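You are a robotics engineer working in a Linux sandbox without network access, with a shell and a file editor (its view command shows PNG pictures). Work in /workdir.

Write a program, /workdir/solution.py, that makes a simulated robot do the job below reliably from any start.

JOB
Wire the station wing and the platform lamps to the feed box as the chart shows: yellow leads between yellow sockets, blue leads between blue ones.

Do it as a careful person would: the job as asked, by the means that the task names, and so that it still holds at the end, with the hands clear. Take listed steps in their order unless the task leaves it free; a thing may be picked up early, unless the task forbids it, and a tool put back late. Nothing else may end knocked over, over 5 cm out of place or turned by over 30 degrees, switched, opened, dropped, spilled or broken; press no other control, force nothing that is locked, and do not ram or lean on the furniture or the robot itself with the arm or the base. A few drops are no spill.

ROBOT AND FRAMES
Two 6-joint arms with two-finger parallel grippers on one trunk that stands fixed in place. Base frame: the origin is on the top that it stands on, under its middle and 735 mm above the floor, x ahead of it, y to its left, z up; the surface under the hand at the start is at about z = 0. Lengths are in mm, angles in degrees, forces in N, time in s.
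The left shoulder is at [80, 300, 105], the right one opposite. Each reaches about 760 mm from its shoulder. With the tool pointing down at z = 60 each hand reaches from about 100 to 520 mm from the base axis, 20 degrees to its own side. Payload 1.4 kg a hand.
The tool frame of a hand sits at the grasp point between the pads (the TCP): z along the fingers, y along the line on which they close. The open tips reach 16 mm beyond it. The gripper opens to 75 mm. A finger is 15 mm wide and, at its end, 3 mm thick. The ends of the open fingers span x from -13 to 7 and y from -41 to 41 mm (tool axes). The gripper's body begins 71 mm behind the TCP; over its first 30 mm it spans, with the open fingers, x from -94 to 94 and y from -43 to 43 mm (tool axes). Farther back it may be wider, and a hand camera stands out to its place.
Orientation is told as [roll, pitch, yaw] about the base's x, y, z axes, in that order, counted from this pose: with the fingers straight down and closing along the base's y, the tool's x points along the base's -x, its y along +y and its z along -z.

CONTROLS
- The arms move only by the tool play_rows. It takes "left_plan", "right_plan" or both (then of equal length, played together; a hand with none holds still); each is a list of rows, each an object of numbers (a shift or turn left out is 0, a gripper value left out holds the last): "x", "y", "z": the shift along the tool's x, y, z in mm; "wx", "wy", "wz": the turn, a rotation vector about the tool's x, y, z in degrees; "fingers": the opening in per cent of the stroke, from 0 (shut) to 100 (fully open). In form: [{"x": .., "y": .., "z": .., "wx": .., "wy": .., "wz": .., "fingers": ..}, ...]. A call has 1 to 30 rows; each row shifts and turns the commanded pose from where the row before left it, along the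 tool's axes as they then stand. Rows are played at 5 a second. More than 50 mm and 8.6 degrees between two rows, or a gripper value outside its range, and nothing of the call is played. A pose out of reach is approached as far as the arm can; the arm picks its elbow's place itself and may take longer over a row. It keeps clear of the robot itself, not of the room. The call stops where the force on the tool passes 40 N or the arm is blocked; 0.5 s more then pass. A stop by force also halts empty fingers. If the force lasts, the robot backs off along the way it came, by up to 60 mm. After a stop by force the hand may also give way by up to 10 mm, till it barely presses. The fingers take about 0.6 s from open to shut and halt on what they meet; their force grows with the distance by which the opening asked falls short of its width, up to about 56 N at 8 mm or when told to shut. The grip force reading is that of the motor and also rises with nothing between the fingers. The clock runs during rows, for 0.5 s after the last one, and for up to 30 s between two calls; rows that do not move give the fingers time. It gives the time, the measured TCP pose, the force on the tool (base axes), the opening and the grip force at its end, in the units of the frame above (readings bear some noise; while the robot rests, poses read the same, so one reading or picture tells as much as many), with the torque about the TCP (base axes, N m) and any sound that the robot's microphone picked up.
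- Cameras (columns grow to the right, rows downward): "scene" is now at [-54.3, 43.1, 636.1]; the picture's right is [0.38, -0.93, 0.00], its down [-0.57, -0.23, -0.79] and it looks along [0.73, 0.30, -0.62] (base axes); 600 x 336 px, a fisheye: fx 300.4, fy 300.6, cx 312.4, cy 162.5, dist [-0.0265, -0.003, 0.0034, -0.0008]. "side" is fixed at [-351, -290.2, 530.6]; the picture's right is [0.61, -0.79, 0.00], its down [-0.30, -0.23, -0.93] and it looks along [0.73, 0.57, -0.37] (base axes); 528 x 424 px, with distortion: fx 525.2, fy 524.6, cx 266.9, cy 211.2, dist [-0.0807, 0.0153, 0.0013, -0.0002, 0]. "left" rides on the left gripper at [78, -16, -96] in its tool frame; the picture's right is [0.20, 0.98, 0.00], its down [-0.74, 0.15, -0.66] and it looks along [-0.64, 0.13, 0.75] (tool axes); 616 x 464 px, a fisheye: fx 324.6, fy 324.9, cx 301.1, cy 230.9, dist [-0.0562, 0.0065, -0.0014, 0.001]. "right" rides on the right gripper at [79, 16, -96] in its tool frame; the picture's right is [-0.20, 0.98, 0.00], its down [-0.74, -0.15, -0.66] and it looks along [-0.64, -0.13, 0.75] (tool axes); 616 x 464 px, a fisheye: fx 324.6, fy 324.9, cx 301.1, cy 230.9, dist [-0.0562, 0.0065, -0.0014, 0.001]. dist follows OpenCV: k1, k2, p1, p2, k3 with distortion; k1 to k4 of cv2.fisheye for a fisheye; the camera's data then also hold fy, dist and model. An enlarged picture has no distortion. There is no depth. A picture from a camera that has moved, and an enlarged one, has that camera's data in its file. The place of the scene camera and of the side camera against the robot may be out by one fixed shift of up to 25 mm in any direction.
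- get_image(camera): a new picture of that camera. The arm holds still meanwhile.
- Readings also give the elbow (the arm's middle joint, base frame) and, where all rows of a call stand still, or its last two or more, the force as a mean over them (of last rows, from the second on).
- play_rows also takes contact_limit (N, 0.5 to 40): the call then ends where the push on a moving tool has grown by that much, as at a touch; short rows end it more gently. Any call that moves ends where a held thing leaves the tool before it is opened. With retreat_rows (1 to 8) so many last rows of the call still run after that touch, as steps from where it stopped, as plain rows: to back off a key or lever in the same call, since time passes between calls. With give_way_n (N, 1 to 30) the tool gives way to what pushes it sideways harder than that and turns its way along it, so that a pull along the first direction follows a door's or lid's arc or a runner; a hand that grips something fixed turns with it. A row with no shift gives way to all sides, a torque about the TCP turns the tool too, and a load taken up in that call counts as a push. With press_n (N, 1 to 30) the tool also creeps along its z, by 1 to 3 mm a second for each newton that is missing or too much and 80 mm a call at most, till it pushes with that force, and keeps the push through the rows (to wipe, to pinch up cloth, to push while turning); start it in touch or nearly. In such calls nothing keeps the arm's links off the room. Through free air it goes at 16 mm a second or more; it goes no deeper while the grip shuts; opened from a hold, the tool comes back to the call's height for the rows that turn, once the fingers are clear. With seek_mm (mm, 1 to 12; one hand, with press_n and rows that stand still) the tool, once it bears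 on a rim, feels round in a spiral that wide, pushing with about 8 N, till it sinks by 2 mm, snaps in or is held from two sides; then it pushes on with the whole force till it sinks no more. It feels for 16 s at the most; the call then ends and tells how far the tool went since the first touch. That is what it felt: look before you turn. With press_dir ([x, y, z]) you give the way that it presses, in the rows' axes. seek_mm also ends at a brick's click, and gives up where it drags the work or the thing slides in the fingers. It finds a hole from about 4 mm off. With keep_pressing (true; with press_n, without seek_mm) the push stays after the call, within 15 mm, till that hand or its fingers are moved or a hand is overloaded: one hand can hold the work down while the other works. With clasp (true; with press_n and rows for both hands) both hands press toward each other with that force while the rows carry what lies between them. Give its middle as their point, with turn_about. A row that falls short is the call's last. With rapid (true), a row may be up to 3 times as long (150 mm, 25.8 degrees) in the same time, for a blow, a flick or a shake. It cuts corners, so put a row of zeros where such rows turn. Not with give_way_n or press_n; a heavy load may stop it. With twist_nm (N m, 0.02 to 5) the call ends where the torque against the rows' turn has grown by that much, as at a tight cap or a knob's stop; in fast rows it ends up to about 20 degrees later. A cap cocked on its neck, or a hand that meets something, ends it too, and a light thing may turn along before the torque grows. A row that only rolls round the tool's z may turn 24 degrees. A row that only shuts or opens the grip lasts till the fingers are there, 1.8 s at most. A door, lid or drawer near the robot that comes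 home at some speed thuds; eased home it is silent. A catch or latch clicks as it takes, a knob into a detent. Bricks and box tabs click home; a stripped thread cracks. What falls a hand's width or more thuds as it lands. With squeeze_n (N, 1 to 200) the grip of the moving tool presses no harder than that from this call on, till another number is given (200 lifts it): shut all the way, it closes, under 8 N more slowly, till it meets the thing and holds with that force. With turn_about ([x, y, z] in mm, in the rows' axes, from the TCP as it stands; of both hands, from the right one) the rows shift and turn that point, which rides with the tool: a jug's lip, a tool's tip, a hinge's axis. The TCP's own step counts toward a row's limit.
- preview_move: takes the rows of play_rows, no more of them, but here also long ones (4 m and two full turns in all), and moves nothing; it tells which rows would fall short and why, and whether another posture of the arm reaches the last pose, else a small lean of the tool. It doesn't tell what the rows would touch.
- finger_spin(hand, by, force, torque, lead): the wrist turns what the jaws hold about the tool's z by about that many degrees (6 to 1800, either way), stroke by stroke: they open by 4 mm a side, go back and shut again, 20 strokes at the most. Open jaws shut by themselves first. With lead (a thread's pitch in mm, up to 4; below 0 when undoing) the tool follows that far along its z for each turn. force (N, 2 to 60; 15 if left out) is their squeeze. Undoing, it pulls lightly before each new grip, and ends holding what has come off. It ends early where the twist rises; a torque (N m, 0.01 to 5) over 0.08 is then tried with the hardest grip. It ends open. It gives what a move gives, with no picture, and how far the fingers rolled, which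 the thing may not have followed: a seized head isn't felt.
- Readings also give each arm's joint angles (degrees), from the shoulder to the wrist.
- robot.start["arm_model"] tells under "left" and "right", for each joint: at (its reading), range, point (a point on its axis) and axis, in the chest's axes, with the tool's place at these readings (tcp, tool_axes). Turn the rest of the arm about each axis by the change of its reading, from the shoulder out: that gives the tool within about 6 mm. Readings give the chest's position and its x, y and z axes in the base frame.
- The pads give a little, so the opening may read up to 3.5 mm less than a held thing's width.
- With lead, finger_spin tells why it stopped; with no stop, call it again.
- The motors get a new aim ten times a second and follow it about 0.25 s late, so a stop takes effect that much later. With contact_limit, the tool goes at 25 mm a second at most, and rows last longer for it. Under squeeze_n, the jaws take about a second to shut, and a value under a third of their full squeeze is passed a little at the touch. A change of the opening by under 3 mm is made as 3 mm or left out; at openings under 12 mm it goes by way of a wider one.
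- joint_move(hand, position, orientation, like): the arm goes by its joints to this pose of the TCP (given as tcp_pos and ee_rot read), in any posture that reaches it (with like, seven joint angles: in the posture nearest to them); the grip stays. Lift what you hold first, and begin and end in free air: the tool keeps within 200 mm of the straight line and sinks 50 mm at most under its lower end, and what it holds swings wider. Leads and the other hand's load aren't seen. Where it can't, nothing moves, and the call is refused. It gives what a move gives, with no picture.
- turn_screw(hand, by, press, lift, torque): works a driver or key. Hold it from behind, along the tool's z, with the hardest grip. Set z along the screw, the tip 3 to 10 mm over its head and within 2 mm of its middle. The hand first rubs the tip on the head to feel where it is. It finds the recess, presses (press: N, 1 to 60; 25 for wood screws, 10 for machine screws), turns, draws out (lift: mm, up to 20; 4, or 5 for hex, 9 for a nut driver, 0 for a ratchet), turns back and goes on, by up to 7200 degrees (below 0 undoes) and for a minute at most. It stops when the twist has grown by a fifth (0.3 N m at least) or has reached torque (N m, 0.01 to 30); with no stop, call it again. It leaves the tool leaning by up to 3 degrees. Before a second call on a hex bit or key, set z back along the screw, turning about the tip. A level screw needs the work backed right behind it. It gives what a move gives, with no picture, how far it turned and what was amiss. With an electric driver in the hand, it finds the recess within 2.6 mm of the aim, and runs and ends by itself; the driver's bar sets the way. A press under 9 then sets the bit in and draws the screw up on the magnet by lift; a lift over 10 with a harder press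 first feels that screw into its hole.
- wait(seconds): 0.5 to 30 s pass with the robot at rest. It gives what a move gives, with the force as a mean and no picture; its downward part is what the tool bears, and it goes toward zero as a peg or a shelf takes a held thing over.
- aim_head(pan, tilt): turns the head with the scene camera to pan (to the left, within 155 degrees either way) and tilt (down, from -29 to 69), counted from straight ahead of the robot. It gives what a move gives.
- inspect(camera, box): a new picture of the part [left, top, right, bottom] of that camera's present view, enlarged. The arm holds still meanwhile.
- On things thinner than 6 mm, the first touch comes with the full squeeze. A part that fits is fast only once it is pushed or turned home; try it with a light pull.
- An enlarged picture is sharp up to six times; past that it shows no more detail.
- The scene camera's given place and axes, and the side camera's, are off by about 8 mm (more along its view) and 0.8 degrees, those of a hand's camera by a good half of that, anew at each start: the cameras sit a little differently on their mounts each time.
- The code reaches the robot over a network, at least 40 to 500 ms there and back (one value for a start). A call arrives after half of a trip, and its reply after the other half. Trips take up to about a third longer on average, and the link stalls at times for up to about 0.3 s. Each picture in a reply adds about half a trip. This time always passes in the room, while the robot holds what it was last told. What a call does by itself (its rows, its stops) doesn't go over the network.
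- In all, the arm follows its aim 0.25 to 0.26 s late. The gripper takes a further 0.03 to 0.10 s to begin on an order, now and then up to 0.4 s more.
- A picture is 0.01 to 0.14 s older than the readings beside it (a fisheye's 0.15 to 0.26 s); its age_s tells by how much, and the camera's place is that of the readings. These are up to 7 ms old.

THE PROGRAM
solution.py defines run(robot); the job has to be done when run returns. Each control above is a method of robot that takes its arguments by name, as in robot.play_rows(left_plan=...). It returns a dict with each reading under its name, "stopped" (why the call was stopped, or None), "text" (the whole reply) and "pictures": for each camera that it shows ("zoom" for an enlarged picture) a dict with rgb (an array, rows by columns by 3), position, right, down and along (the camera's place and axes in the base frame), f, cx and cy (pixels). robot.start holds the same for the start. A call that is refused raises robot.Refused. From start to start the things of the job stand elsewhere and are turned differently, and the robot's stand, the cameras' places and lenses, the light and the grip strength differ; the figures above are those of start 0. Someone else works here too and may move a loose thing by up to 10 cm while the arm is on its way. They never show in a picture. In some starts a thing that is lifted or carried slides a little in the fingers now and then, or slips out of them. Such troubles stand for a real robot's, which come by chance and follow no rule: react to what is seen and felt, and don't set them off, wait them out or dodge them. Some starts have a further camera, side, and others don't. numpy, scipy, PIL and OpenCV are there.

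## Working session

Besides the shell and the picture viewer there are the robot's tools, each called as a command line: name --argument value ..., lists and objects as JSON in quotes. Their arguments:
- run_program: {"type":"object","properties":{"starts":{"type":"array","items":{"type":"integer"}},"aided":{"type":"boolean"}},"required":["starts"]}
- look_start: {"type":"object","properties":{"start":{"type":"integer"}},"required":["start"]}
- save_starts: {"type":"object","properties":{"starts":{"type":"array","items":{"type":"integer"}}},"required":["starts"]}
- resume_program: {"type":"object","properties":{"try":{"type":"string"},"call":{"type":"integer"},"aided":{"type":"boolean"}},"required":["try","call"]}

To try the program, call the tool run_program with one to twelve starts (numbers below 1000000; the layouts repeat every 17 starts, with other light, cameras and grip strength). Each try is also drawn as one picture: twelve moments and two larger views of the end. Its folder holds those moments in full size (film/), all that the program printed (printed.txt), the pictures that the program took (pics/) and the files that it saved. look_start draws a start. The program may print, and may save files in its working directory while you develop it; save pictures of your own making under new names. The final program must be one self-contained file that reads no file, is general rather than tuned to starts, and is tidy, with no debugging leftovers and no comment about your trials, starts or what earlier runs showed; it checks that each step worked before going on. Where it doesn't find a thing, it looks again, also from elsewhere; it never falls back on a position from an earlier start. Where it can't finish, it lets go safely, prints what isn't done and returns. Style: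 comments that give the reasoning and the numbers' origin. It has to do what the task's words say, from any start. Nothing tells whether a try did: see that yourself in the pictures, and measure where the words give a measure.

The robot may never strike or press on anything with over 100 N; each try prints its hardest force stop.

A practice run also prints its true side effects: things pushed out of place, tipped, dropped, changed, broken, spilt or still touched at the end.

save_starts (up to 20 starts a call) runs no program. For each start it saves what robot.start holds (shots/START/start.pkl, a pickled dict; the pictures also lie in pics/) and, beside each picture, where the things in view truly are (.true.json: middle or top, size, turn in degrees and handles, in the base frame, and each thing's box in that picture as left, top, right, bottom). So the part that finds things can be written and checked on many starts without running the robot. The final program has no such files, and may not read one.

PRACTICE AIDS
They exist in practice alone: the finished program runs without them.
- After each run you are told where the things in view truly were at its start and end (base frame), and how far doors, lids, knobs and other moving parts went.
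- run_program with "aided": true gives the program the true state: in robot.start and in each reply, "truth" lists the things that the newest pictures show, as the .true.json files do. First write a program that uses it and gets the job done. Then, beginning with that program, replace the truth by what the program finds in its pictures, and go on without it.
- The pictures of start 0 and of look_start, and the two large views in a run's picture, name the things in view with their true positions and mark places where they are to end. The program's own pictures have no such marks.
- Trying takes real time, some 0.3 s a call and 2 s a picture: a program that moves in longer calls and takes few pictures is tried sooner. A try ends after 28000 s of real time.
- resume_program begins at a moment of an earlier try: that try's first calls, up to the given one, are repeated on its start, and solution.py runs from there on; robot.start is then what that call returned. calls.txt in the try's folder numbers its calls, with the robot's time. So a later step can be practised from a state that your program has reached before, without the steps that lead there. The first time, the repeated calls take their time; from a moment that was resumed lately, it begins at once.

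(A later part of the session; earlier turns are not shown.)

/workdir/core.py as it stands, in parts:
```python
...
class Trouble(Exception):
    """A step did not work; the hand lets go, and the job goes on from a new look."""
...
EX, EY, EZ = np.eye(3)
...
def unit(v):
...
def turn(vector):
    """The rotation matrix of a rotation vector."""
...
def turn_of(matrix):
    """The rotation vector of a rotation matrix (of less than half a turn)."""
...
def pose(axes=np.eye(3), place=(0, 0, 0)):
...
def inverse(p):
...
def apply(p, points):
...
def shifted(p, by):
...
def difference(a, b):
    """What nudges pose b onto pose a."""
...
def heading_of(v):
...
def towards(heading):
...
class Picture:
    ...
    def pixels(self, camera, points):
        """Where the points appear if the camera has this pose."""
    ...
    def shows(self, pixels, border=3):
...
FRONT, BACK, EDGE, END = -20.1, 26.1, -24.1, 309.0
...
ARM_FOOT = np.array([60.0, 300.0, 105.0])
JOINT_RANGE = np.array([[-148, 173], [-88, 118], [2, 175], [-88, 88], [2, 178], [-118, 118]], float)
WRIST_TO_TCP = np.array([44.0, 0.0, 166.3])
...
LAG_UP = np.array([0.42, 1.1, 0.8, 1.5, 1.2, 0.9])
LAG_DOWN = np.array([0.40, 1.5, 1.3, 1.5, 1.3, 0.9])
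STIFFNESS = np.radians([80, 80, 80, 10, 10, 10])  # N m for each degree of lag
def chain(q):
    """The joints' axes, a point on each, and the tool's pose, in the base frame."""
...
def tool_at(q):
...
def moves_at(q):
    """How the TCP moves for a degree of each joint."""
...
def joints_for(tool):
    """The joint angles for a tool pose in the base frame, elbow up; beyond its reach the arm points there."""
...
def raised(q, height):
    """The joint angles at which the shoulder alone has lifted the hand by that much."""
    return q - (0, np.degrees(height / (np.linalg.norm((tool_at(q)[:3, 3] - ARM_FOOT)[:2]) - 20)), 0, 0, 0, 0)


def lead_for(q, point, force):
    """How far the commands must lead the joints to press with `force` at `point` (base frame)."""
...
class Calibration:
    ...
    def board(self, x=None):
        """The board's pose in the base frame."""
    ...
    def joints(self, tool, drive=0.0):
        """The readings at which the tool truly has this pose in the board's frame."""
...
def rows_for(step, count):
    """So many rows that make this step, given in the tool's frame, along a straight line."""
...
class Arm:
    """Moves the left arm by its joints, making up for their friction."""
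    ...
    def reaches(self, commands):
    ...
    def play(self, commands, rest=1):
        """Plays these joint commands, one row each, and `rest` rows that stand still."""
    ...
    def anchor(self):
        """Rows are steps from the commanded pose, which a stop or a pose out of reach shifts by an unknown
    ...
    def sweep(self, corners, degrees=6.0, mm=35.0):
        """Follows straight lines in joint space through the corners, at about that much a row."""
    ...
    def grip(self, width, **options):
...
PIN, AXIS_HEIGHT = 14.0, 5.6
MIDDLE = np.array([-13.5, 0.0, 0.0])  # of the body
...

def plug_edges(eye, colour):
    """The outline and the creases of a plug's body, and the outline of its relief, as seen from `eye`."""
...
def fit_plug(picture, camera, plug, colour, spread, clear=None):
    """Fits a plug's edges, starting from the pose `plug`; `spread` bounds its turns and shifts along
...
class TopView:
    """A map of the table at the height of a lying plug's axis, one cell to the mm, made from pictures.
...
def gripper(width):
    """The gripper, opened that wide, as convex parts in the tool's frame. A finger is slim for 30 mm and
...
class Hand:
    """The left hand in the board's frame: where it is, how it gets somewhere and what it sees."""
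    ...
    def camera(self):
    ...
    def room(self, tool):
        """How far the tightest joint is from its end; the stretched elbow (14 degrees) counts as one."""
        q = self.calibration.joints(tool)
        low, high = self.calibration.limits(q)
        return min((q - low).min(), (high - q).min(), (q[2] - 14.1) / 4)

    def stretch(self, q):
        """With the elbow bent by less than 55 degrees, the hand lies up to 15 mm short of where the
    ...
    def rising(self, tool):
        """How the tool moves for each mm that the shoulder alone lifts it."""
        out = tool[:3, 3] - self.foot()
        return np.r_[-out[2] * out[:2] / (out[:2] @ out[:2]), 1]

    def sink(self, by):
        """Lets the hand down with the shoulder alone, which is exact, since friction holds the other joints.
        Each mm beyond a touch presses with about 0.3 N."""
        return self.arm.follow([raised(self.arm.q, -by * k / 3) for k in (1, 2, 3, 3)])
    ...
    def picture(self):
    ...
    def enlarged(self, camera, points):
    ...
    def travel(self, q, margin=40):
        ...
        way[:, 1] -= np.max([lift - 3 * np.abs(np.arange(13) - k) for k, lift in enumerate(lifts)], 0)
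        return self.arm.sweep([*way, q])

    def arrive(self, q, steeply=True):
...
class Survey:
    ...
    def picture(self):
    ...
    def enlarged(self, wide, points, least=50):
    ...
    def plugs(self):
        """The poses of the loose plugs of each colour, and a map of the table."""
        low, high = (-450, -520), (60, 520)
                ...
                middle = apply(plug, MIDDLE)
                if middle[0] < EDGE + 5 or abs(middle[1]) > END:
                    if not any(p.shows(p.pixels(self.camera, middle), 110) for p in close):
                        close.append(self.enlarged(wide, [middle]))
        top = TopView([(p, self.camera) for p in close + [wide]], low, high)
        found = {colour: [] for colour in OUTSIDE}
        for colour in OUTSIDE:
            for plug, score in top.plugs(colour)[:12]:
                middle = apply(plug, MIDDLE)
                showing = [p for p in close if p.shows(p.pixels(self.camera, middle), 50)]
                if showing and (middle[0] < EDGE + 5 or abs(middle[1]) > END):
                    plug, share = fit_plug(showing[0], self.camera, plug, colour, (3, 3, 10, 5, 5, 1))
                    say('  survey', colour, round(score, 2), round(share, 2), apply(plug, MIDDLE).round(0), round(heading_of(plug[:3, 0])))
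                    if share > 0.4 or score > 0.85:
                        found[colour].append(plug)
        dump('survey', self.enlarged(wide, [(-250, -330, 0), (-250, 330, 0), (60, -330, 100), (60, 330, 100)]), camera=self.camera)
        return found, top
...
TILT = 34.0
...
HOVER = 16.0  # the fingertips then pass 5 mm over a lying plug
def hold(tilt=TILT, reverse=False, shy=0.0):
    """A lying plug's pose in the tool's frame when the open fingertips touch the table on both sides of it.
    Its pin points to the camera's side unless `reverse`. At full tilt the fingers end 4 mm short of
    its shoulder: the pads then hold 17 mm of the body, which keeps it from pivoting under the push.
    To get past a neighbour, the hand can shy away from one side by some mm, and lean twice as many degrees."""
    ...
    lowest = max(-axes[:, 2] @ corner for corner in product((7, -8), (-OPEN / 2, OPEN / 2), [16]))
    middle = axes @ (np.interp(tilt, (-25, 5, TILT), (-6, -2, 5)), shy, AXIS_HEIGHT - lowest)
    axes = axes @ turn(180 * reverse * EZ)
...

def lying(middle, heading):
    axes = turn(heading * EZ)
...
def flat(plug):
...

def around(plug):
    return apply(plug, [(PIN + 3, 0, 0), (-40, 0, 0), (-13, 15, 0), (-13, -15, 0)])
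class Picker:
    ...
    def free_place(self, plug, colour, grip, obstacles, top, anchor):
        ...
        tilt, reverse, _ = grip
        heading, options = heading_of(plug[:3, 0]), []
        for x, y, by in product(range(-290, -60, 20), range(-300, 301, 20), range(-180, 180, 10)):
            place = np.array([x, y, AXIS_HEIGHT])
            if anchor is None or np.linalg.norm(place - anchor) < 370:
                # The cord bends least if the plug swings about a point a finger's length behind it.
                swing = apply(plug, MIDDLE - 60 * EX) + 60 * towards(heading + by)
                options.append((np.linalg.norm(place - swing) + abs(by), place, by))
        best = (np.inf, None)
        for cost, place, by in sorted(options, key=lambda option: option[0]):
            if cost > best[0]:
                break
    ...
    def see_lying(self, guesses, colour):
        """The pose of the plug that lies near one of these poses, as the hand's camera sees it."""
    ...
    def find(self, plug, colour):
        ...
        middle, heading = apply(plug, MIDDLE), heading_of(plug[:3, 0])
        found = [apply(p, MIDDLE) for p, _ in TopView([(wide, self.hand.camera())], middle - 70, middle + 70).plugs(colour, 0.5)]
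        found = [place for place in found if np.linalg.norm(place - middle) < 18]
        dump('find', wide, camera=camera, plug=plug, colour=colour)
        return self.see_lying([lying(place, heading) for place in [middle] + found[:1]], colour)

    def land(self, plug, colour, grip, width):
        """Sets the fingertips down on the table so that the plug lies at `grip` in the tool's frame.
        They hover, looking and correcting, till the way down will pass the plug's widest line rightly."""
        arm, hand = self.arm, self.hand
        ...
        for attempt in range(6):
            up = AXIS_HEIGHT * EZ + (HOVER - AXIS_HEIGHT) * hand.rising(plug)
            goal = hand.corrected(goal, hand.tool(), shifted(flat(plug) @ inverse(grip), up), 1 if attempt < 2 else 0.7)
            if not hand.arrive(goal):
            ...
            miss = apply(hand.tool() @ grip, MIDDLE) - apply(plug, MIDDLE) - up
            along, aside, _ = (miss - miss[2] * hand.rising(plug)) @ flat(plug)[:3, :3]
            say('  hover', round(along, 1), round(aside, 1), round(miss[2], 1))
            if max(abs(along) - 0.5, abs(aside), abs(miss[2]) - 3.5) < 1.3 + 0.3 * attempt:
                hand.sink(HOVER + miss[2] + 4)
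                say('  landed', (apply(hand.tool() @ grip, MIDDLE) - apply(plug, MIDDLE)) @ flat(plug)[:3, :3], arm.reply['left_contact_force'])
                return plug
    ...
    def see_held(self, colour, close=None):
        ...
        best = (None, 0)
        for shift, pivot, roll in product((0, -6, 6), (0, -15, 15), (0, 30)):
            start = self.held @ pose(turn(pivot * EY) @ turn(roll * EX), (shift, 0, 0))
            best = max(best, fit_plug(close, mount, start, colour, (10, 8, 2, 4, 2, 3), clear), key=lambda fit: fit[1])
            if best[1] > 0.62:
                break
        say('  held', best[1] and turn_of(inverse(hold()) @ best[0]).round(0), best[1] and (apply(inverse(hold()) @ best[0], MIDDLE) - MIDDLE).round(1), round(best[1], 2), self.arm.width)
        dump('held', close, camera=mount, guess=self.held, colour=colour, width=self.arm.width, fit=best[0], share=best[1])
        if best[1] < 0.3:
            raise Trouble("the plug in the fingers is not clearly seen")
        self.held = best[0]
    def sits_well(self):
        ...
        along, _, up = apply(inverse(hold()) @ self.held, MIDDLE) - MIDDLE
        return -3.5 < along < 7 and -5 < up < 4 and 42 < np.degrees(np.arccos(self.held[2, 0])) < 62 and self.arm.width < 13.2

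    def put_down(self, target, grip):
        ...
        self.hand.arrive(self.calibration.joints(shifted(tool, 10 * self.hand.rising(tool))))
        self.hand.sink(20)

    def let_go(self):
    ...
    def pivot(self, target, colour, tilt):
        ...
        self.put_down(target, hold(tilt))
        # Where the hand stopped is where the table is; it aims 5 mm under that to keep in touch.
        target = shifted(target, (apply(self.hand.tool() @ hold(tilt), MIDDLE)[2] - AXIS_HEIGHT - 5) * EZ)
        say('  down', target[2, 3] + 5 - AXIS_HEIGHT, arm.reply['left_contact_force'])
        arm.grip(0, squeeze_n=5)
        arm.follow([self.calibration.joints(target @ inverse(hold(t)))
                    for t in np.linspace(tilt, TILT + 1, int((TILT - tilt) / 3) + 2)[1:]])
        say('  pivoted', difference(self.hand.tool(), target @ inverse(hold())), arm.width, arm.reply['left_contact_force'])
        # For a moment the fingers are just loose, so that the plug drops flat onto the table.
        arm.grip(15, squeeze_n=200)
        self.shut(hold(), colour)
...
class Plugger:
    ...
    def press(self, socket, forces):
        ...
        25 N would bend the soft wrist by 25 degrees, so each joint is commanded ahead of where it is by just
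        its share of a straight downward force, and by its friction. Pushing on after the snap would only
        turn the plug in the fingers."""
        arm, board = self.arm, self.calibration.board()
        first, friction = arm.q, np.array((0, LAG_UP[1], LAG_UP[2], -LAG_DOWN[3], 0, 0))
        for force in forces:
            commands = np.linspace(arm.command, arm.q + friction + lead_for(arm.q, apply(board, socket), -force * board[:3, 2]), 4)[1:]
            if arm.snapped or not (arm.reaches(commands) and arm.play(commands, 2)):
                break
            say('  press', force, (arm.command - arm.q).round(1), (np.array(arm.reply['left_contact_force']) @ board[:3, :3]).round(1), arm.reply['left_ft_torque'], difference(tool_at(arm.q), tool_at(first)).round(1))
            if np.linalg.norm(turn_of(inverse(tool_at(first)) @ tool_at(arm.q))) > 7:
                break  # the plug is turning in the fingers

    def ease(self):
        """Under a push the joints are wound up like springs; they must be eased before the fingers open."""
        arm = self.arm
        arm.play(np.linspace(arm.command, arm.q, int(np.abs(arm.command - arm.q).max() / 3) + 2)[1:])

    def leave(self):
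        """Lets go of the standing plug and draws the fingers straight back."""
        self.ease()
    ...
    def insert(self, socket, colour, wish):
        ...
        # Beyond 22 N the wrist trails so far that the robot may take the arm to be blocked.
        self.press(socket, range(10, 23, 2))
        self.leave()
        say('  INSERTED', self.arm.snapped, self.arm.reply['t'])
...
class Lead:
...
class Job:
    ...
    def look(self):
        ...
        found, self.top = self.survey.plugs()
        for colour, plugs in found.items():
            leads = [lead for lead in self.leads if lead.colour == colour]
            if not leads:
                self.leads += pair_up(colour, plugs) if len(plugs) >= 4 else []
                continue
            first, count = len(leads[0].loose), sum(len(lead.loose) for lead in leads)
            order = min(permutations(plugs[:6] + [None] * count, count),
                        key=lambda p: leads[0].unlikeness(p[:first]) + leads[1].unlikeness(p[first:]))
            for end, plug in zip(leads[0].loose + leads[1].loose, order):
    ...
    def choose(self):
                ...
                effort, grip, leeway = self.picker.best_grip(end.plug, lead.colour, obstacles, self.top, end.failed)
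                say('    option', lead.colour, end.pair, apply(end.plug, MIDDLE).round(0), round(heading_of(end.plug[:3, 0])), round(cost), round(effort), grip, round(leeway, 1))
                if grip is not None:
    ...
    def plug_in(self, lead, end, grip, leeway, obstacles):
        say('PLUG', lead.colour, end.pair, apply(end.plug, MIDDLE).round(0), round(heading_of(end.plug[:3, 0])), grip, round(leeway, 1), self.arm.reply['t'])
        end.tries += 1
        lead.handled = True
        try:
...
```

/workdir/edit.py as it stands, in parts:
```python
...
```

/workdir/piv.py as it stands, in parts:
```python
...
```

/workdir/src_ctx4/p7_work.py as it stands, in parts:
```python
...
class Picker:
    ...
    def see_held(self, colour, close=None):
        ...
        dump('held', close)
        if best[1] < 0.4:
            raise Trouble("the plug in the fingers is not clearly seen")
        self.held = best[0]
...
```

```bash
cd /workdir && grep -h "NOTE \[" runs/020_start55/log.txt | cut -c1-330 | head -4; sed -n '/991.8/,/1145.6/p' runs/020_start55/log.txt | grep -v "survey\|#\|press\|socket\|option" | cut -c1-130 | head -50
cat > t25.py <<'EOF'
import pickle,core; from core import *
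np.set_printoptions(precision=0,suppress=True,linewidth=200)
foot=np.array([-365,-100,105.]); board=pose(place=ARM_FOOT-foot)
for mid,h,tilt in (((-215,-33),75,34),((-222,-30),78,15),((-225,-30),80,-5),((-250,0),82,34),((-174,3),82,34),((-190,-40),80,34),((-231,-5),90,-5)):
    t=board@lying(np.r_[mid,5.6],h)@inverse(hold(tilt))
    print(mid,h,tilt,joints_for(t),joints_for(shifted(t,52*EZ)),t[:3,3],apply(t,-WRIST_TO_TCP),apply(t,(-94,0,-90)))
EOF
python3 t25.py
```

```text
NOTE ["left hand out of reach, approached as far as the arm can: row 3 (row 3: the arm would meet the robot's body; short by 8.0 mm and 0.0 degrees)"]
NOTE ["left hand out of reach, approached as far as the arm can: row 18 (row 18: the arm would meet the robot's body; short by 21.0 mm and 6.0 degrees)"]
NOTE ["left hand out of reach, approached as far as the arm can: row 5 (row 5: the arm would meet the robot's body; short by 7.0 mm and 2.0 degrees)"]
NOTE ["left hand out of reach, approached as far as the arm can: row 4 (row 4: the arm would meet the robot's body; short by 9.0 mm and 2.0 degrees)"]
PLUG blue LAMPS [-215.  -33.    5.] 75 (34.0, False, 0) 20.0 991.8
NOTE ["left hand out of reach, approached as far as the arm can: row 24 (row 24: the arm would meet the robot's body; short by 5.0
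  look 0 [ 0.2  0.2  0.2  0.2 -0.9 -0.2] 0.92 386
  lying [-215.2  -33.4    5.4] 75 [-1. -0.] 0.9 (0, 0, 0, 0)
  lying [-215.1  -33.     5.3] 75 [-0.  0.] 0.87 (0, 0, 0, 0)
  hover -4.2 -3.3 3.2
  lying [-215.2  -33.1    5.5] 75 [-0.  0.] 0.84 (0, 0, 0, 0)
  hover 0.3 -0.8 0.2
  landed [10.18  6.55  7.77] [-1.5, 2.2, 1.6]
  grip 0.0 1012.8
TROUBLE the plug is not in the fingers
NOTE anchored [ 1.62  0.21 -0.28  1.79 -0.58 -0.28] [-0.05 -0.03 -0.   -0.1   0.06 -0.11]
PLUG blue LAMPS [-222.  -30.    5.] 78 (15, False, 0) 20.0 1027.6
NOTE ["left hand out of reach, approached as far as the arm can: row 28 (row 28: the arm would meet the robot's body; short by 11.
  look 0 [ 0.   0.1  0.1  0.3 -0.5  0.4] 0.85 354
  lying [-221.3  -30.4    5.7] 78 [-0. -0.] 0.88 (0, 0, 0, 0)
  lying [-221.2  -30.8    5.5] 78 [-0. -0.] 0.89 (0, 0, 0, 0)
  hover -6.5 -6.7 10.8
  lying [-220.9  -30.7    5.5] 78 [-0. -0.] 0.82 (0, 0, 0, 0)
  hover -0.1 -1.0 0.7
  landed [5.62 2.96 5.88] [-2.7, 0.8, -0.2]
  grip 0.0 1049.5
TROUBLE the plug is not in the fingers
NOTE anchored [ 1.63  0.51  0.42  2.34  1.2  -2.27] [0.04 0.08 0.02 0.04 0.07 0.05]
PLUG blue LAMPS [-225.  -30.    5.] 80 (-5, False, 0) 20.0 1064.1
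NOTE ["left hand out of reach, approached as far as the arm can: row 20 (row 20: the arm would meet the robot's body; short by 7.0
  look 0 [-0.1  0.2  0.2  0.9 -0.3  0.6] 0.83 274
  lying [-224.6  -29.4    5.8] 81 [-0.  0.] 0.81 (0, 0, 0, 0)
  lying [-223.8  -29.3    5.4] 80 [-0.  0.] 0.91 (0, 0, 0, 0)
  hover 0.7 -0.8 4.3
  landed [1.75 3.2  1.9 ] [-2.1, -2.0, 10.3]
  grip 11.6 1081.3
  held [ -9. -42.  -4.] [-1.4 -0.7 -0.9] 0.66 11.6
  REGRIP at [-190.  -40.    6.] 80
NOTE anchored [-0.64 -0.64 -0.19  1.58  1.15 -1.7 ] [ 0.   -0.   -0.02 -0.13 -0.15 -0.09]
  down -0.09711382982410033 [-1.6, -0.2, 19.3]
  pivoted [ 1.56  0.21 -0.45  1.74  0.52  3.88] 12.5 [-2.0, 0.5, 4.6]
  grip 11.9 1098.8
  held [ 1.  2. -0.] [-2.8 -0.6  0.9] 0.91 11.9
  SOCKET 60.95 0
  look 0 [-0.  -0.1 -0.1  0.5 -0.1  0.1] 0.83 371
  held [ 2.  1. -0.] [-2.7 -0.5  0.9] 0.76 11.9
  held [ 1.  2. -0.] [-2.7 -0.6  0.8] 0.82 11.9
  held [ 1.  2. -0.] [-2.7 -0.6  1.1] 0.71 11.9
  held [ 1.  2. -0.] [-2.8 -0.6  0.9] 0.75 11.9
  held [ 1.  2. -0.] [-2.7 -0.6  0.7] 0.7 11.9
  HEARD ['heard: snap'] 1134.4
  INSERTED True 1140.0
  DEPTH 60.95 13.7 0.76 [(14, np.float64(0.74)), (14, np.float64(0.76)), (14, np.float64(0.73)), (10, np.float64(0.59)), (12, np.f
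PLUG yellow LAMPS [-77. -75.   6.] 106 (-25, False, 0) 20.0 1145.6
(-215, -33) 75 34 [ 29. -17. 158.  48. 123. -74.] [ 29. -26. 150.  65. 123. -74.] [209. 362.  18.] [175. 237. 131.] [176. 238.  40.]
(-222, -30) 78 15 [  6. -30. 155.  53. 105. -96.] [  6. -34. 145.  67. 105. -96.] [203. 370.  18.] [185. 286. 167.] [179. 258.  80.]
(-225, -30) 80 -5 [ -18.  -25.  148.   59.   86. -118.] [ -18.  -28.  138.   73.   86. -118.] [201. 373.  17.] [195. 344. 186.] [186. 289. 114.]
(-250, 0) 82 34 [ 19. -28. 164.  51. 123. -77.] [ 19. -35. 154.  69. 123. -77.] [174. 395.  18.] [156. 267. 131.] [156. 268.  40.]
(-174, 3) 82 34 [ 10.  -8. 152.  38. 124. -88.] [ 10. -16. 144.  54. 124. -88.] [250. 398.  18.] [232. 270. 131.] [232. 271.  40.]
(-190, -40) 80 34 [ 26.  -7. 151.  46. 123. -71.] [ 26. -15. 143.  62. 123. -71.] [234. 355.  18.] [212. 228. 131.] [212. 229.  40.]
(-231, -5) 90 -5 [ -27.  -23.  147.   58.   86. -117.] [ -27.  -26.  137.   72.   86. -117.] [194. 398.  17.] [194. 369. 186.] [194. 313. 114.]
```

```bash
cd /workdir && cat > src/x10.py <<'EOF'
def run(robot):
    arm=Arm(robot); out=[]
    for swing,tilt,off in product((-40,0,35),(34,15,-5,-25),(60,90,120,180,-90)):
        def tool(r,up=0): return lying(ARM_FOOT*(1,1,0)+r*towards(swing)+(5.6+up)*EZ,swing+off)@inverse(hold(tilt))
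        def ok(r):
            q=joints_for(tool(r))
            if (q<JOINT_RANGE[:,0]+1).any() or (q>JOINT_RANGE[:,1]-1).any(): return 'limit'
            far=joints_for(tool(260)); far=np.clip(far,JOINT_RANGE[:,0]+2,JOINT_RANGE[:,1]-2)
            rows=[];last=tool_at(arm.command)
            for t in [*np.linspace(arm.command,far,8)[1:],*np.linspace(far,q,8)[1:]]:
                t=tool_at(t); rows+=rows_for(inverse(last)@t,1); last=t
            text=robot.preview_move(left_plan=rows)['text']
            return 'body' if 'body' in text else 'other' if 'short by' in text else 'ok'
        lo,hi,why=90,250,''
        if ok(hi)!='ok': out.append((swing,tilt,off,None,ok(hi))); continue
        for _ in range(5):
            m=(lo+hi)/2; k=ok(m)
            if k=='ok': hi=m
            else: lo,why=m,k
        out.append((swing,tilt,off,hi,why))
    pickle.dump(out,open('out.pkl','wb'))
EOF
python3 build.py src/x_common.py src/x_limit.py src/x10.py
```

```text
(no output)
```

run_program --starts '[4]' --aided true

```text
start 4: the program ran to its end; ended at 48 s after 342 calls; force stops 0; side effects: none; picture: runs/021_start4/film.png
truly, at the start (base frame, mm): yellow lead middle [261.0, 655.0, 2.0]; yellow plug middle [225.0, 504.0, 6.0], turned 174.0 degrees; yellow plug middle [265.0, 500.0, 6.0], turned 174.0 degrees; yellow lead middle [347.0, 164.0, 2.0]; yellow plug middle [333.0, 308.0, 6.0], turned -163.0 degrees; yellow plug middle [372.0, 319.0, 6.0], turned -163.0 degrees; blue lead middle [350.0, 573.0, 2.0]; blue plug middle [339.0, 439.0, 6.0], turned 149.0 degrees; blue plug middle [352.0, 418.0, 6.0], turned 142.0 degrees; blue lead middle [205.0, 195.0, 2.0]; blue plug middle [198.0, 349.0, 6.0], turned 175.0 degrees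; blue plug middle [237.0, 346.0, 6.0], turned 175.0 degrees
truly, at the end (base frame, mm): yellow lead middle [261.0, 655.0, 2.0]; yellow plug middle [225.0, 504.0, 6.0], turned 174.0 degrees; yellow plug middle [265.0, 500.0, 6.0], turned 174.0 degrees; yellow lead middle [347.0, 164.0, 2.0]; yellow plug middle [333.0, 308.0, 6.0], turned -163.0 degrees; yellow plug middle [372.0, 319.0, 6.0], turned -163.0 degrees; blue lead middle [350.0, 573.0, 2.0]; blue plug middle [339.0, 439.0, 6.0], turned 149.0 degrees; blue plug middle [352.0, 418.0, 6.0], turned 142.0 degrees; blue lead middle [205.0, 195.0, 2.0]; blue plug middle [198.0, 349.0, 6.0], turned 175.0 degrees; blue plug middle [237.0, 346.0, 6.0], turned 175.0 degrees
```

```bash
cd /workdir && cat > t26.py <<'EOF'
import pickle,core; from core import *
np.set_printoptions(precision=0,suppress=True,linewidth=200)
P=np.concatenate([p.points for p in gripper(75)])
for swing,tilt,off,r,why in pickle.load(open('runs/021_start4/out.pkl','rb')):
    if r is None or swing!=0 and why!='body': print(swing,tilt,off,r,why,end=' | ') if swing==0 else None; continue
    t=lying(ARM_FOOT*(1,1,0)+r*towards(swing)+5.6*EZ,swing+off)@inverse(hold(tilt))
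    w=apply(t,P); d=np.linalg.norm(w[:,:2]-ARM_FOOT[:2],axis=1); k=d.argmin()
    print(swing,tilt,off,r,why,joints_for(t),'near',round(d[k]),P[k],round(w[k,2]),'wrist',round(np.linalg.norm((apply(t,-WRIST_TO_TCP)-ARM_FOOT)[:2])))
EOF
python3 t26.py
```

```text
-40 34 60 195.0 body [ 82.  -6. 150.  44. 123. -75.] near 109 [-94. -62. -66.] 20 wrist 173
-40 34 90 155.0 body [ 81.   6. 140.  58. 115. -44.] near 99 [  7. -62. -66.] 76 wrist 205
-40 34 120 130.0 body [ 71.  13. 133.  65. 106. -25.] near 85 [ 113.  -34. -102.] 165 wrist 229
-40 34 -90 110.0 body [-11.   1. 146.  61.  69.  34.] near 60 [  7.  62. -66.] 76 wrist 174
-40 15 60 195.0 body [ 66. -17. 148.  47. 105. -94.] near 107 [-94. -62. -66.] 57 wrist 169
-40 15 90 150.0 body [ 70. -13. 145.  55. 103. -59.] near 88 [  7. -62. -66.] 83 wrist 173
-40 15 120 130.0 body [ 63.  -7. 142.  58.  99. -36.] near 79 [ 113.  -34. -138.] 180 wrist 188
-40 15 180 135.0 body [ 40.   1. 134.  60.  90.  -0.] near 53 [ 113.    2. -102.] 145 wrist 221
-40 15 -90 125.0 body [  5. -18. 149.  57.  78.  55.] near 63 [  7.  62. -66.] 83 wrist 152
-40 -5 60 150.0 body [  49.  -26.  149.   59.   85. -111.] near 68 [-94. -62. -66.] 90 wrist 139
-40 -5 90 145.0 body [ 50. -25. 148.  56.  85. -80.] near 84 [  7. -62. -66.] 82 wrist 147
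-40 -5 120 130.0 body [ 49. -27. 149.  54.  86. -51.] near 70 [  7. -62. -66.] 82 wrist 145
-40 -5 180 175.0 body [ 40. -12. 140.  47.  90.  -0.] near 47 [ 113.    2. -138.] 144 wrist 201
-40 -5 -90 130.0 body [ 29. -29. 150.  58.  95.  79.] near 69 [  7.  62. -66.] 82 wrist 133
-40 -25 90 130.0 body [  24.  -26.  149.   64.   66. -107.] near 79 [  7. -62. -66.] 74 wrist 135
-40 -25 120 135.0 body [ 25. -35. 153.  56.  66. -74.] near 61 [  7. -62. -66.] 74 wrist 121
-40 -25 180 205.0 body [ 40. -27. 151.  31.  90.  -0.] near 38 [ 113.    2. -138.] 95 wrist 169
-40 -25 -90 140.0 body [ 55. -23. 147.  63. 114. 106.] near 87 [  7.  62. -66.] 74 wrist 145
0 34 60 155.0 body [ 53. -11. 154.  51. 121. -63.] near 83 [  7. -62. -66.] 76 wrist 146
0 34 90 110.0 body [ 51.   1. 146.  61. 111. -34.] near 60 [  7. -62. -66.] 76 wrist 174
0 34 120 100.0 body [ 35.   8. 139.  65. 104. -21.] near 56 [ 113.  -34. -102.] 165 wrist 204
0 34 180 95.0  [ -0.  14. 132.  68.  90.  -0.] near 63 [ 113.    2. -102.] 165 wrist 229
0 34 -90 110.0 body [-51.   1. 146.  61.  69.  34.] near 60 [  7.  62. -66.] 76 wrist 174
0 15 60 150.0 body [ 35. -27. 154.  54. 105. -85.] near 75 [-94. -62. -66.] 57 wrist 130
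0 15 90 120.0 body [ 36. -19. 150.  58. 102. -53.] near 58 [  7. -62. -66.] 83 wrist 148
0 15 120 100.0 body [ 28. -14. 147.  60.  98. -32.] near 53 [  77.  -34. -102.] 136 wrist 161
0 15 180 130.0 body [ -0.  -0. 135.  60.  90.  -0.] near 48 [ 113.    2. -102.] 145 wrist 216
0 15 -90 125.0 body [-35. -18. 149.  57.  78.  55.] near 63 [  7.  62. -66.] 83 wrist 152
0 -5 60 150.0 body [   9.  -26.  149.   59.   85. -111.] near 68 [-94. -62. -66.] 90 wrist 139
0 -5 90 130.0 body [ 11. -29. 150.  58.  85. -79.] near 69 [  7. -62. -66.] 82 wrist 133
0 -5 120 125.0 body [  9. -28. 150.  55.  86. -51.] near 65 [  7. -62. -66.] 82 wrist 140
0 -5 180 175.0 body [ -0. -12. 140.  47.  90.  -0.] near 47 [ 113.    2. -138.] 144 wrist 201
0 -5 -90 130.0 body [-11. -29. 150.  58.  95.  79.] near 69 [  7.  62. -66.] 82 wrist 133
0 -25 60 None limit | 0 -25 90 130.0 body [ -16.  -26.  149.   64.   66. -107.] near 79 [  7. -62. -66.] 74 wrist 135
0 -25 120 135.0 body [-15. -35. 153.  56.  66. -74.] near 61 [  7. -62. -66.] 74 wrist 121
0 -25 180 205.0 body [ -0. -27. 151.  31.  90.  -0.] near 38 [ 113.    2. -138.] 95 wrist 169
0 -25 -90 130.0 body [ 16. -26. 149.  64. 114. 107.] near 79 [  7.  62. -66.] 74 wrist 135
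35 34 60 125.0 body [ 29. -12. 156.  57. 118. -51.] near 53 [  7. -62. -66.] 76 wrist 130
35 34 90 105.0 body [ 17.   0. 147.  61. 110. -33.] near 56 [  7. -62. -66.] 76 wrist 171
35 34 120 100.0 body [ -0.   8. 139.  65. 104. -21.] near 56 [ 113.  -34. -102.] 165 wrist 204
35 34 -90 145.0 body [-78.   5. 141.  59.  66.  42.] near 90 [  7.  62. -66.] 76 wrist 198
35 15 60 140.0 body [  2. -29. 155.  56. 105. -82.] near 70 [-94. -62. -66.] 57 wrist 122
35 15 90 120.0 body [  1. -19. 150.  58. 102. -53.] near 58 [  7. -62. -66.] 83 wrist 148
35 15 180 130.0 body [-35.  -0. 135.  60.  90.  -0.] near 48 [ 113.    2. -102.] 145 wrist 216
35 15 -90 145.0 body [-66. -14. 146.  55.  77.  58.] near 83 [  7.  62. -66.] 83 wrist 169
35 -5 60 150.0 body [ -26.  -26.  149.   59.   85. -111.] near 68 [-94. -62. -66.] 90 wrist 139
35 -5 90 130.0 body [-24. -29. 150.  58.  85. -79.] near 69 [  7. -62. -66.] 82 wrist 133
35 -5 120 125.0 body [-26. -28. 150.  55.  86. -51.] near 65 [  7. -62. -66.] 82 wrist 140
35 -5 180 175.0 body [-35. -12. 140.  47.  90.   0.] near 47 [ 113.    2. -138.] 144 wrist 201
35 -5 -90 135.0 body [-46. -28. 150.  57.  95.  79.] near 74 [  7.  62. -66.] 82 wrist 137
35 -25 90 135.0 body [ -50.  -24.  148.   63.   66. -107.] near 83 [  7. -62. -66.] 74 wrist 140
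35 -25 120 135.0 body [-50. -35. 153.  56.  66. -74.] near 61 [  7. -62. -66.] 74 wrist 121
35 -25 180 205.0 body [-35. -27. 151.  31.  90.   0.] near 38 [ 113.    2. -138.] 95 wrist 169
35 -25 -90 130.0 body [-19. -26. 149.  64. 114. 107.] near 79 [  7.  62. -66.] 74 wrist 135
```

```bash
cd /workdir && python3 - <<'EOF'
from edit import *
sub(P5,'''        """How far the tightest joint is from its end; the stretched elbow (14 degrees) counts as one."""''',
'''        """How far the tightest joint is from its end. The elbow is stretched at 14 degrees, and beyond 152
        it folds the hand against the arm's own foot."""''')
sub(P5,'''(q[2] - 14.1) / 4)''','''(q[2] - 14.1) / 4, 152 - q[2])''')
sub(P5,'''        return self.arm.sweep([*way, q])
''','''        arrived = self.arm.sweep([*way, q])
        if arrived and self.arm.adrift:
            self.arm.anchor()
        return arrived
''')
sub(P5,'''        return np.r_[-out[2] * out[:2] / (out[:2] @ out[:2]), 1]
''','''        return np.r_[-out[2] * unit(out[:2]) / (np.linalg.norm(out[:2]) - 20), 1]

    def give(self):
        """How many mm the shoulder gives way to a newton on the fingertips."""
        return np.degrees(moves_at(self.arm.q)[1, 2]) ** 2 / 1000 / np.degrees(STIFFNESS[1])
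''')
sub(P5,'''        """Lets the hand down with the shoulder alone, which is exact, since friction holds the other joints.
        Each mm beyond a touch presses with about 0.3 N."""''','''        """Lets the hand down with the shoulder alone, which is exact, since friction holds the other joints."""''')
# grip
sub(P7,'''At full tilt the fingers end 4 mm short of
    its shoulder: the pads then hold 17 mm of the body''','''At full tilt the fingers end 5 mm short of
    its shoulder: the pads then hold 16 mm of the body''')
sub(P7,'''(np.interp(tilt, (-25, 5, TILT), (-6, -2, 5)), shy''','''(0.2 * tilt - 0.5, shy''')
sub(P7,'''return -3.5 < along < 7 and''','''return -4.5 < along < 5.5 and''')
# find
sub(P7,'''        found = [apply(p, MIDDLE) for p, _ in TopView([(wide, self.hand.camera())], middle - 70, middle + 70).plugs(colour, 0.5)]
        found = [place for place in found if np.linalg.norm(place - middle) < 18]
        dump('find', wide, camera=camera, plug=plug, colour=colour)
        return self.see_lying([lying(place, heading) for place in [middle] + found[:1]], colour)
''','''        found = [apply(p, MIDDLE) for p, _ in TopView([(wide, self.hand.camera())], middle - 80, middle + 80).plugs(colour, 0.65)
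                 if abs(p[:3, 0] @ plug[:3, 0]) > 0.9]
        nearest = min(found, key=lambda place: np.linalg.norm(place - middle), default=middle)
        dump('find', wide, camera=camera, plug=plug, colour=colour)
        # Its twin lies 40 mm away.
        if np.linalg.norm(nearest - middle) > 18 + self.hand.stretch(self.arm.q):
            nearest = middle
        return self.see_lying([lying(nearest, heading), lying(middle, heading)], colour)
''')
# landing
sub(P7,'''                hand.sink(HOVER + miss[2] + 4)
''','''                # Pressed onto the table, leaning fingers would skid forward; so they come down by steps.
                for short in (3, 0, 0):
                    height = apply(hand.tool() @ grip, MIDDLE)[2] - apply(plug, MIDDLE)[2]
                    if height > 1.3:
                        hand.sink(height - short)
''')
# held
sub(P7,'''        for shift, pivot, roll in product((0, -6, 6), (0, -15, 15), (0, 30)):
            start = self.held @ pose(turn(pivot * EY) @ turn(roll * EX), (shift, 0, 0))
            best = max(best, fit_plug(close, mount, start, colour, (10, 8, 2, 4, 2, 3), clear), key=lambda fit: fit[1])
            if best[1] > 0.62:
                break
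''','''        for lower, shift, roll, pivot in product((0, 4), (0, -4, 4, 9), (0, 30), (0, -7, 7, -15)):
            start = self.held @ pose(turn(pivot * EY) @ turn(roll * EX), (shift, 0, -lower))
            best = max(best, fit_plug(close, mount, start, colour, (10, 8, 2, 4, 2, 3), clear), key=lambda fit: fit[1])
            if best[1] > 0.82:
                break
''')
sub(P7,'''        if best[1] < 0.3:
            raise Trouble("the plug in the fingers''','''        if best[1] < 0.4:
            raise Trouble("the plug in the fingers''')
# pivot
sub(P7,'''        self.hand.sink(20)
''','''        self.hand.sink(13 + 3 * self.hand.give())  # 3 mm for the calibration's doubt, and 3 N
''')
sub(P7,'''        # Where the hand stopped is where the table is; it aims 5 mm under that to keep in touch.
        target = shifted(target, (apply(self.hand.tool() @ hold(tilt), MIDDLE)[2] - AXIS_HEIGHT - 5) * EZ)
        say('  down', target[2, 3] + 5 - AXIS_HEIGHT, arm.reply['left_contact_force'])
''','''        # Where the hand stopped is where the table is; it aims under that, to keep in touch with 4 N.
        level = apply(self.hand.tool() @ hold(tilt), MIDDLE)[2]
        target = shifted(target, (level - AXIS_HEIGHT - 2 - 4 * self.hand.give()) * EZ)
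        say('  down', level - AXIS_HEIGHT, arm.reply['left_contact_force'])
''')
sub(P7,'''        say('  pivoted', difference(self.hand.tool(), target @ inverse(hold())), arm.width, arm.reply['left_contact_force'])
''','''        height = apply(self.hand.tool() @ hold(), MIDDLE)[2] - level
        say('  pivoted', difference(self.hand.tool(), target @ inverse(hold()))[:5], round(height, 1), arm.width, arm.reply['left_contact_force'])
        if height > 1.5:
            self.hand.sink(height)
''')
sub(P7,'''        arm.grip(15, squeeze_n=200)''','''        arm.grip(16, squeeze_n=200)''')
sub(P7,'''            if anchor is None or np.linalg.norm(place - anchor) < 370:
                # The cord bends least if the plug swings about a point a finger's length behind it.
                swing = apply(plug, MIDDLE - 60 * EX) + 60 * towards(heading + by)
                options.append((np.linalg.norm(place - swing) + abs(by), place, by))
''','''            if anchor is None or np.linalg.norm(place - anchor) < 370:
                # The cord bends least if the plug swings about a point a finger's length behind it.
                swing = apply(plug, MIDDLE - 60 * EX) + 60 * towards(heading + by)
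                # The arm works best from 220 to 420 mm out.
                awkward = max(abs(np.linalg.norm((place - foot)[:2]) - 320) - 100, 0)
                options.append((np.linalg.norm(place - swing) + abs(by) + 1.5 * awkward, place, by))
''')
sub(P7,'''        heading, options = heading_of(plug[:3, 0]), []
''','''        heading, foot, options = heading_of(plug[:3, 0]), self.hand.foot(), []
''')
# finishing push
sub(P7,'''        first, friction = arm.q, np.array((0, LAG_UP[1], LAG_UP[2], -LAG_DOWN[3], 0, 0))
        for force in forces:
            commands = np.linspace(arm.command, arm.q + friction + lead_for(arm.q, apply(board, socket), -force * board[:3, 2]), 4)[1:]
            if arm.snapped or not (arm.reaches(commands) and arm.play(commands, 2)):
                break
            say('  press', force, (arm.command - arm.q).round(1), (np.array(arm.reply['left_contact_force']) @ board[:3, :3]).round(1), arm.reply['left_ft_torque'], difference(tool_at(arm.q), tool_at(first)).round(1))
            if np.linalg.norm(turn_of(inverse(tool_at(first)) @ tool_at(arm.q))) > 7:
                break  # the plug is turning in the fingers
''','''        first, friction = arm.q, np.array((0, LAG_UP[1], LAG_UP[2], -LAG_DOWN[3], 0, 0))

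        def push(force):
            commands = np.linspace(arm.command, arm.q + friction + lead_for(arm.q, apply(board, socket), -force * board[:3, 2]), 4)[1:]
            played = arm.reaches(commands) and arm.play(commands, 2)
            say('  press', force, (arm.command - arm.q).round(1), (np.array(arm.reply['left_contact_force']) @ board[:3, :3]).round(1), arm.reply['left_ft_torque'], difference(tool_at(arm.q), tool_at(first)).round(1))
            # If the hand has turned by 7 degrees, the plug is turning in the fingers.
            return played and np.linalg.norm(turn_of(inverse(tool_at(first)) @ tool_at(arm.q))) < 7

        for force in forces:
            if not push(force):
                break
            if arm.snapped:
                push(force)  # the snap comes a millimetre or two before the end
                break
''')
sub(P7,'''its share of a straight downward force, and by its friction. Pushing on after the snap would only
        turn the plug in the fingers."""''','''its share of a straight downward force, and by its friction."""''')
sub(P7,'''        self.press(socket, range(10, 23, 2))
''','''        if not self.arm.snapped:
            self.press(socket, range(10, 23, 2))
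''')
# survey
sub(P6,'''        """The poses of the loose plugs of each colour, and a map of the table."""''','''        """For each colour what looks like loose plugs, best first, each with its pose and a mark that is over 1.5
        for most plugs and under 1.25 for crossing cords; and a map of the table."""''')
sub(P6,'''                if middle[0] < EDGE + 5 or abs(middle[1]) > END:
                    if not any(p.shows(p.pixels(self.camera, middle), 110) for p in close):
                        close.append(self.enlarged(wide, [middle]))
''','''                if middle[0] < EDGE + 5 and not any(p.shows(p.pixels(self.camera, middle), 110) for p in close):
                    close.append(self.enlarged(wide, [middle]))
''')
sub(P6,'''            for plug, score in top.plugs(colour)[:12]:
                middle = apply(plug, MIDDLE)
                showing = [p for p in close if p.shows(p.pixels(self.camera, middle), 50)]
                if showing and (middle[0] < EDGE + 5 or abs(middle[1]) > END):
                    plug, share = fit_plug(showing[0], self.camera, plug, colour, (3, 3, 10, 5, 5, 1))
                    say('  survey', colour, round(score, 2), round(share, 2), apply(plug, MIDDLE).round(0), round(heading_of(plug[:3, 0])))
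                    if share > 0.4 or score > 0.85:
                        found[colour].append(plug)
''','''            fits = []
            for plug, score in top.plugs(colour)[:12]:
                middle, heading = apply(plug, MIDDLE), heading_of(plug[:3, 0])
                showing = [p for p in close if p.shows(p.pixels(self.camera, middle), 50)]
                if showing and middle[0] < EDGE + 5:
                    plug, share = max((fit_plug(showing[0], self.camera, lying(middle, heading + by) @ pose(turn(roll * EX)),
                                                colour, (3, 3, 10, 5, 5, 1)) for by in (0, 180) for roll in (0, 30)),
                                      key=lambda fit: fit[1])
                    say('  survey', colour, round(score, 2), round(share, 2), apply(plug, MIDDLE).round(0), round(heading_of(plug[:3, 0])), 'FLIP' * int(plug[:3, 0] @ towards(heading) < 0))
                    fits.append((flat(plug), score + share))
            for plug, mark in sorted(fits, key=lambda fit: -fit[1]):
                if mark > 1.15 and all(np.linalg.norm(apply(plug, MIDDLE) - apply(other, MIDDLE)) > 11 for other, _ in found[colour]):
                    found[colour].append((plug, mark))
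''')
s=open(P7).read()
a=s.index('def lying(middle'); b=s.index('def around(')
block=s[a:b]; open(P7,'w').write(s[:a]+s[b:])
sub(P4,'def plug_edges(eye, colour):',block+'def plug_edges(eye, colour):')
sub(P8,'''        for colour, plugs in found.items():
            leads = [lead for lead in self.leads if lead.colour == colour]
            if not leads:
                self.leads += pair_up(colour, plugs) if len(plugs) >= 4 else []
                continue
            first, count = len(leads[0].loose), sum(len(lead.loose) for lead in leads)
            order = min(permutations(plugs[:6] + [None] * count, count),
''','''        for colour, candidates in found.items():
            leads, plugs = [lead for lead in self.leads if lead.colour == colour], [plug for plug, _ in candidates]
            if not leads:
                self.leads += pair_up(colour, plugs[:4]) if len(plugs) >= 4 else []
                continue
            first, count = len(leads[0].loose), sum(len(lead.loose) for lead in leads)
            order = min(permutations((plugs + [None] * count)[:count]),
''')
sub(P8,'round(cost), round(effort), grip','round(cost), np.round(effort), grip')
sub(P8,'''        end.tries += 1
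''','''        say_if(False, dump('before', self.survey.enlarged(self.survey.picture(), [end.socket]), camera=self.survey.camera, socket=end.socket))
        end.tries += 1
''')
EOF
python3 build.py src/x_common.py src/x_limit.py && python3 - <<'EOF'
import core,pickle; from core import *
class R: pass
r=R(); r.start=pickle.load(open('shots/1/start.pkl','rb')); a=Arm(r); h=Hand(r,a,np.eye(4))
for R_ in (160,250,400,500):
    a.q=joints_for(lying(np.array([60+R_,300,5.6]),90)@inverse(hold())); print(R_,h.give(),h.rising(tool_at(a.q)), moves_at(a.q)[1]/moves_at(a.q)[1,2])
EOF
```

```text
Traceback (most recent call last):
  File "<stdin>", line 3, in <module>
  File "/workdir/core.py", line 483, in __init__
    self.note(robot.start)
    ~~~~~~~~~^^^^^^^^^^^^^
  File "/workdir/core.py", line 491, in note
    say_if('heard' in reply["text"], '  HEARD', [l for l in reply["text"].split('\n') if 'heard' in l], reply['t'])
    ^^^^^^
NameError: name 'say_if' is not defined
```

```bash
cd /workdir && python3 - <<'EOF'
from edit import *
sub(P5,'''        """How the tool moves for each mm that the shoulder alone lifts it."""
        out = tool[:3, 3] - self.foot()
        return np.r_[-out[2] * unit(out[:2]) / (np.linalg.norm(out[:2]) - 20), 1]
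''','''        """How a thing that the hand holds at this pose moves for each mm that the shoulder alone lifts it."""
        axes, points, _ = chain(self.arm.q)
        board = self.calibration.board()
        move = np.cross(axes[1], apply(board, tool[:3, 3]) - points[1]) @ board[:3, :3]
        return move / move[2]
''')
sub(P3,'''    return q - (0, np.degrees(height / (np.linalg.norm((tool_at(q)[:3, 3] - ARM_FOOT)[:2]) - 20)), 0, 0, 0, 0)
''','''    return q + (0, height / moves_at(q)[1, 2], 0, 0, 0, 0)
''')
EOF
cat > dev.py <<'EOF'
import core
core.say=lambda *a:None; core.say_if=lambda *a:None; core.dump=lambda *a,**k:None
from core import *
import pickle
np.set_printoptions(precision=2,suppress=True,linewidth=200)
class R: pass
def robot(s):
    r=R(); r.start=pickle.load(open(f'shots/{s}/start.pkl','rb')); return r
EOF
python3 build.py src/x_common.py src/x_limit.py && python3 - <<'EOF'
from dev import *
r=robot(1); a=Arm(r); h=Hand(r,a,np.eye(4))
for R_ in (160,250,400,500):
    a.q=joints_for(lying(np.array([60+R_,300,5.6]),90)@inverse(hold())); print(R_,h.give(),h.rising(tool_at(a.q)), tool_at(raised(a.q,-16))[:3,3]-tool_at(a.q)[:3,3], tool_at(raised(a.q,16))[:3,3]-tool_at(a.q)[:3,3])
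EOF
```

```text
160 0.1406420551950887 [ 0.63 -0.53  1.  ] [-10.92   9.26 -14.95] [ 9.08 -7.7  16.93]
250 0.5135858244479657 [ 0.38 -0.21  1.  ] [ -6.6    3.59 -15.71] [ 5.49 -2.98 16.26]
400 1.6272074880356087 [ 0.23 -0.08  1.  ] [ -4.     1.36 -15.91] [ 3.33 -1.13 16.08]
500 2.6453485080284436 [ 0.18 -0.05  1.  ] [ -3.22   0.88 -15.94] [ 2.69 -0.73 16.05]
```

```bash
cd /workdir && python3 - <<'EOF'
from edit import *
sub(P7,'''            up = AXIS_HEIGHT * EZ + (HOVER - AXIS_HEIGHT) * hand.rising(plug)
''','''            axes = flat(plug)[:3, :3]
            up = axes @ (hand.rising(plug) @ axes * (HOVER, HOVER - AXIS_HEIGHT, HOVER))
''')
sub(P7,'''hand.rising(plug)) @ flat(plug)[:3, :3]
''','''hand.rising(plug)) @ axes
''')
sub(P7,'''They hover, looking and correcting, till the way down will pass the plug's widest line rightly."""''',
 '''They hover, looking and correcting, till the slanting way down will pass on either side of
        the plug's widest line and end at the right point of its length."""''')
EOF
python3 build.py src/x_common.py src/x_limit.py
```

```text
(no output)
```

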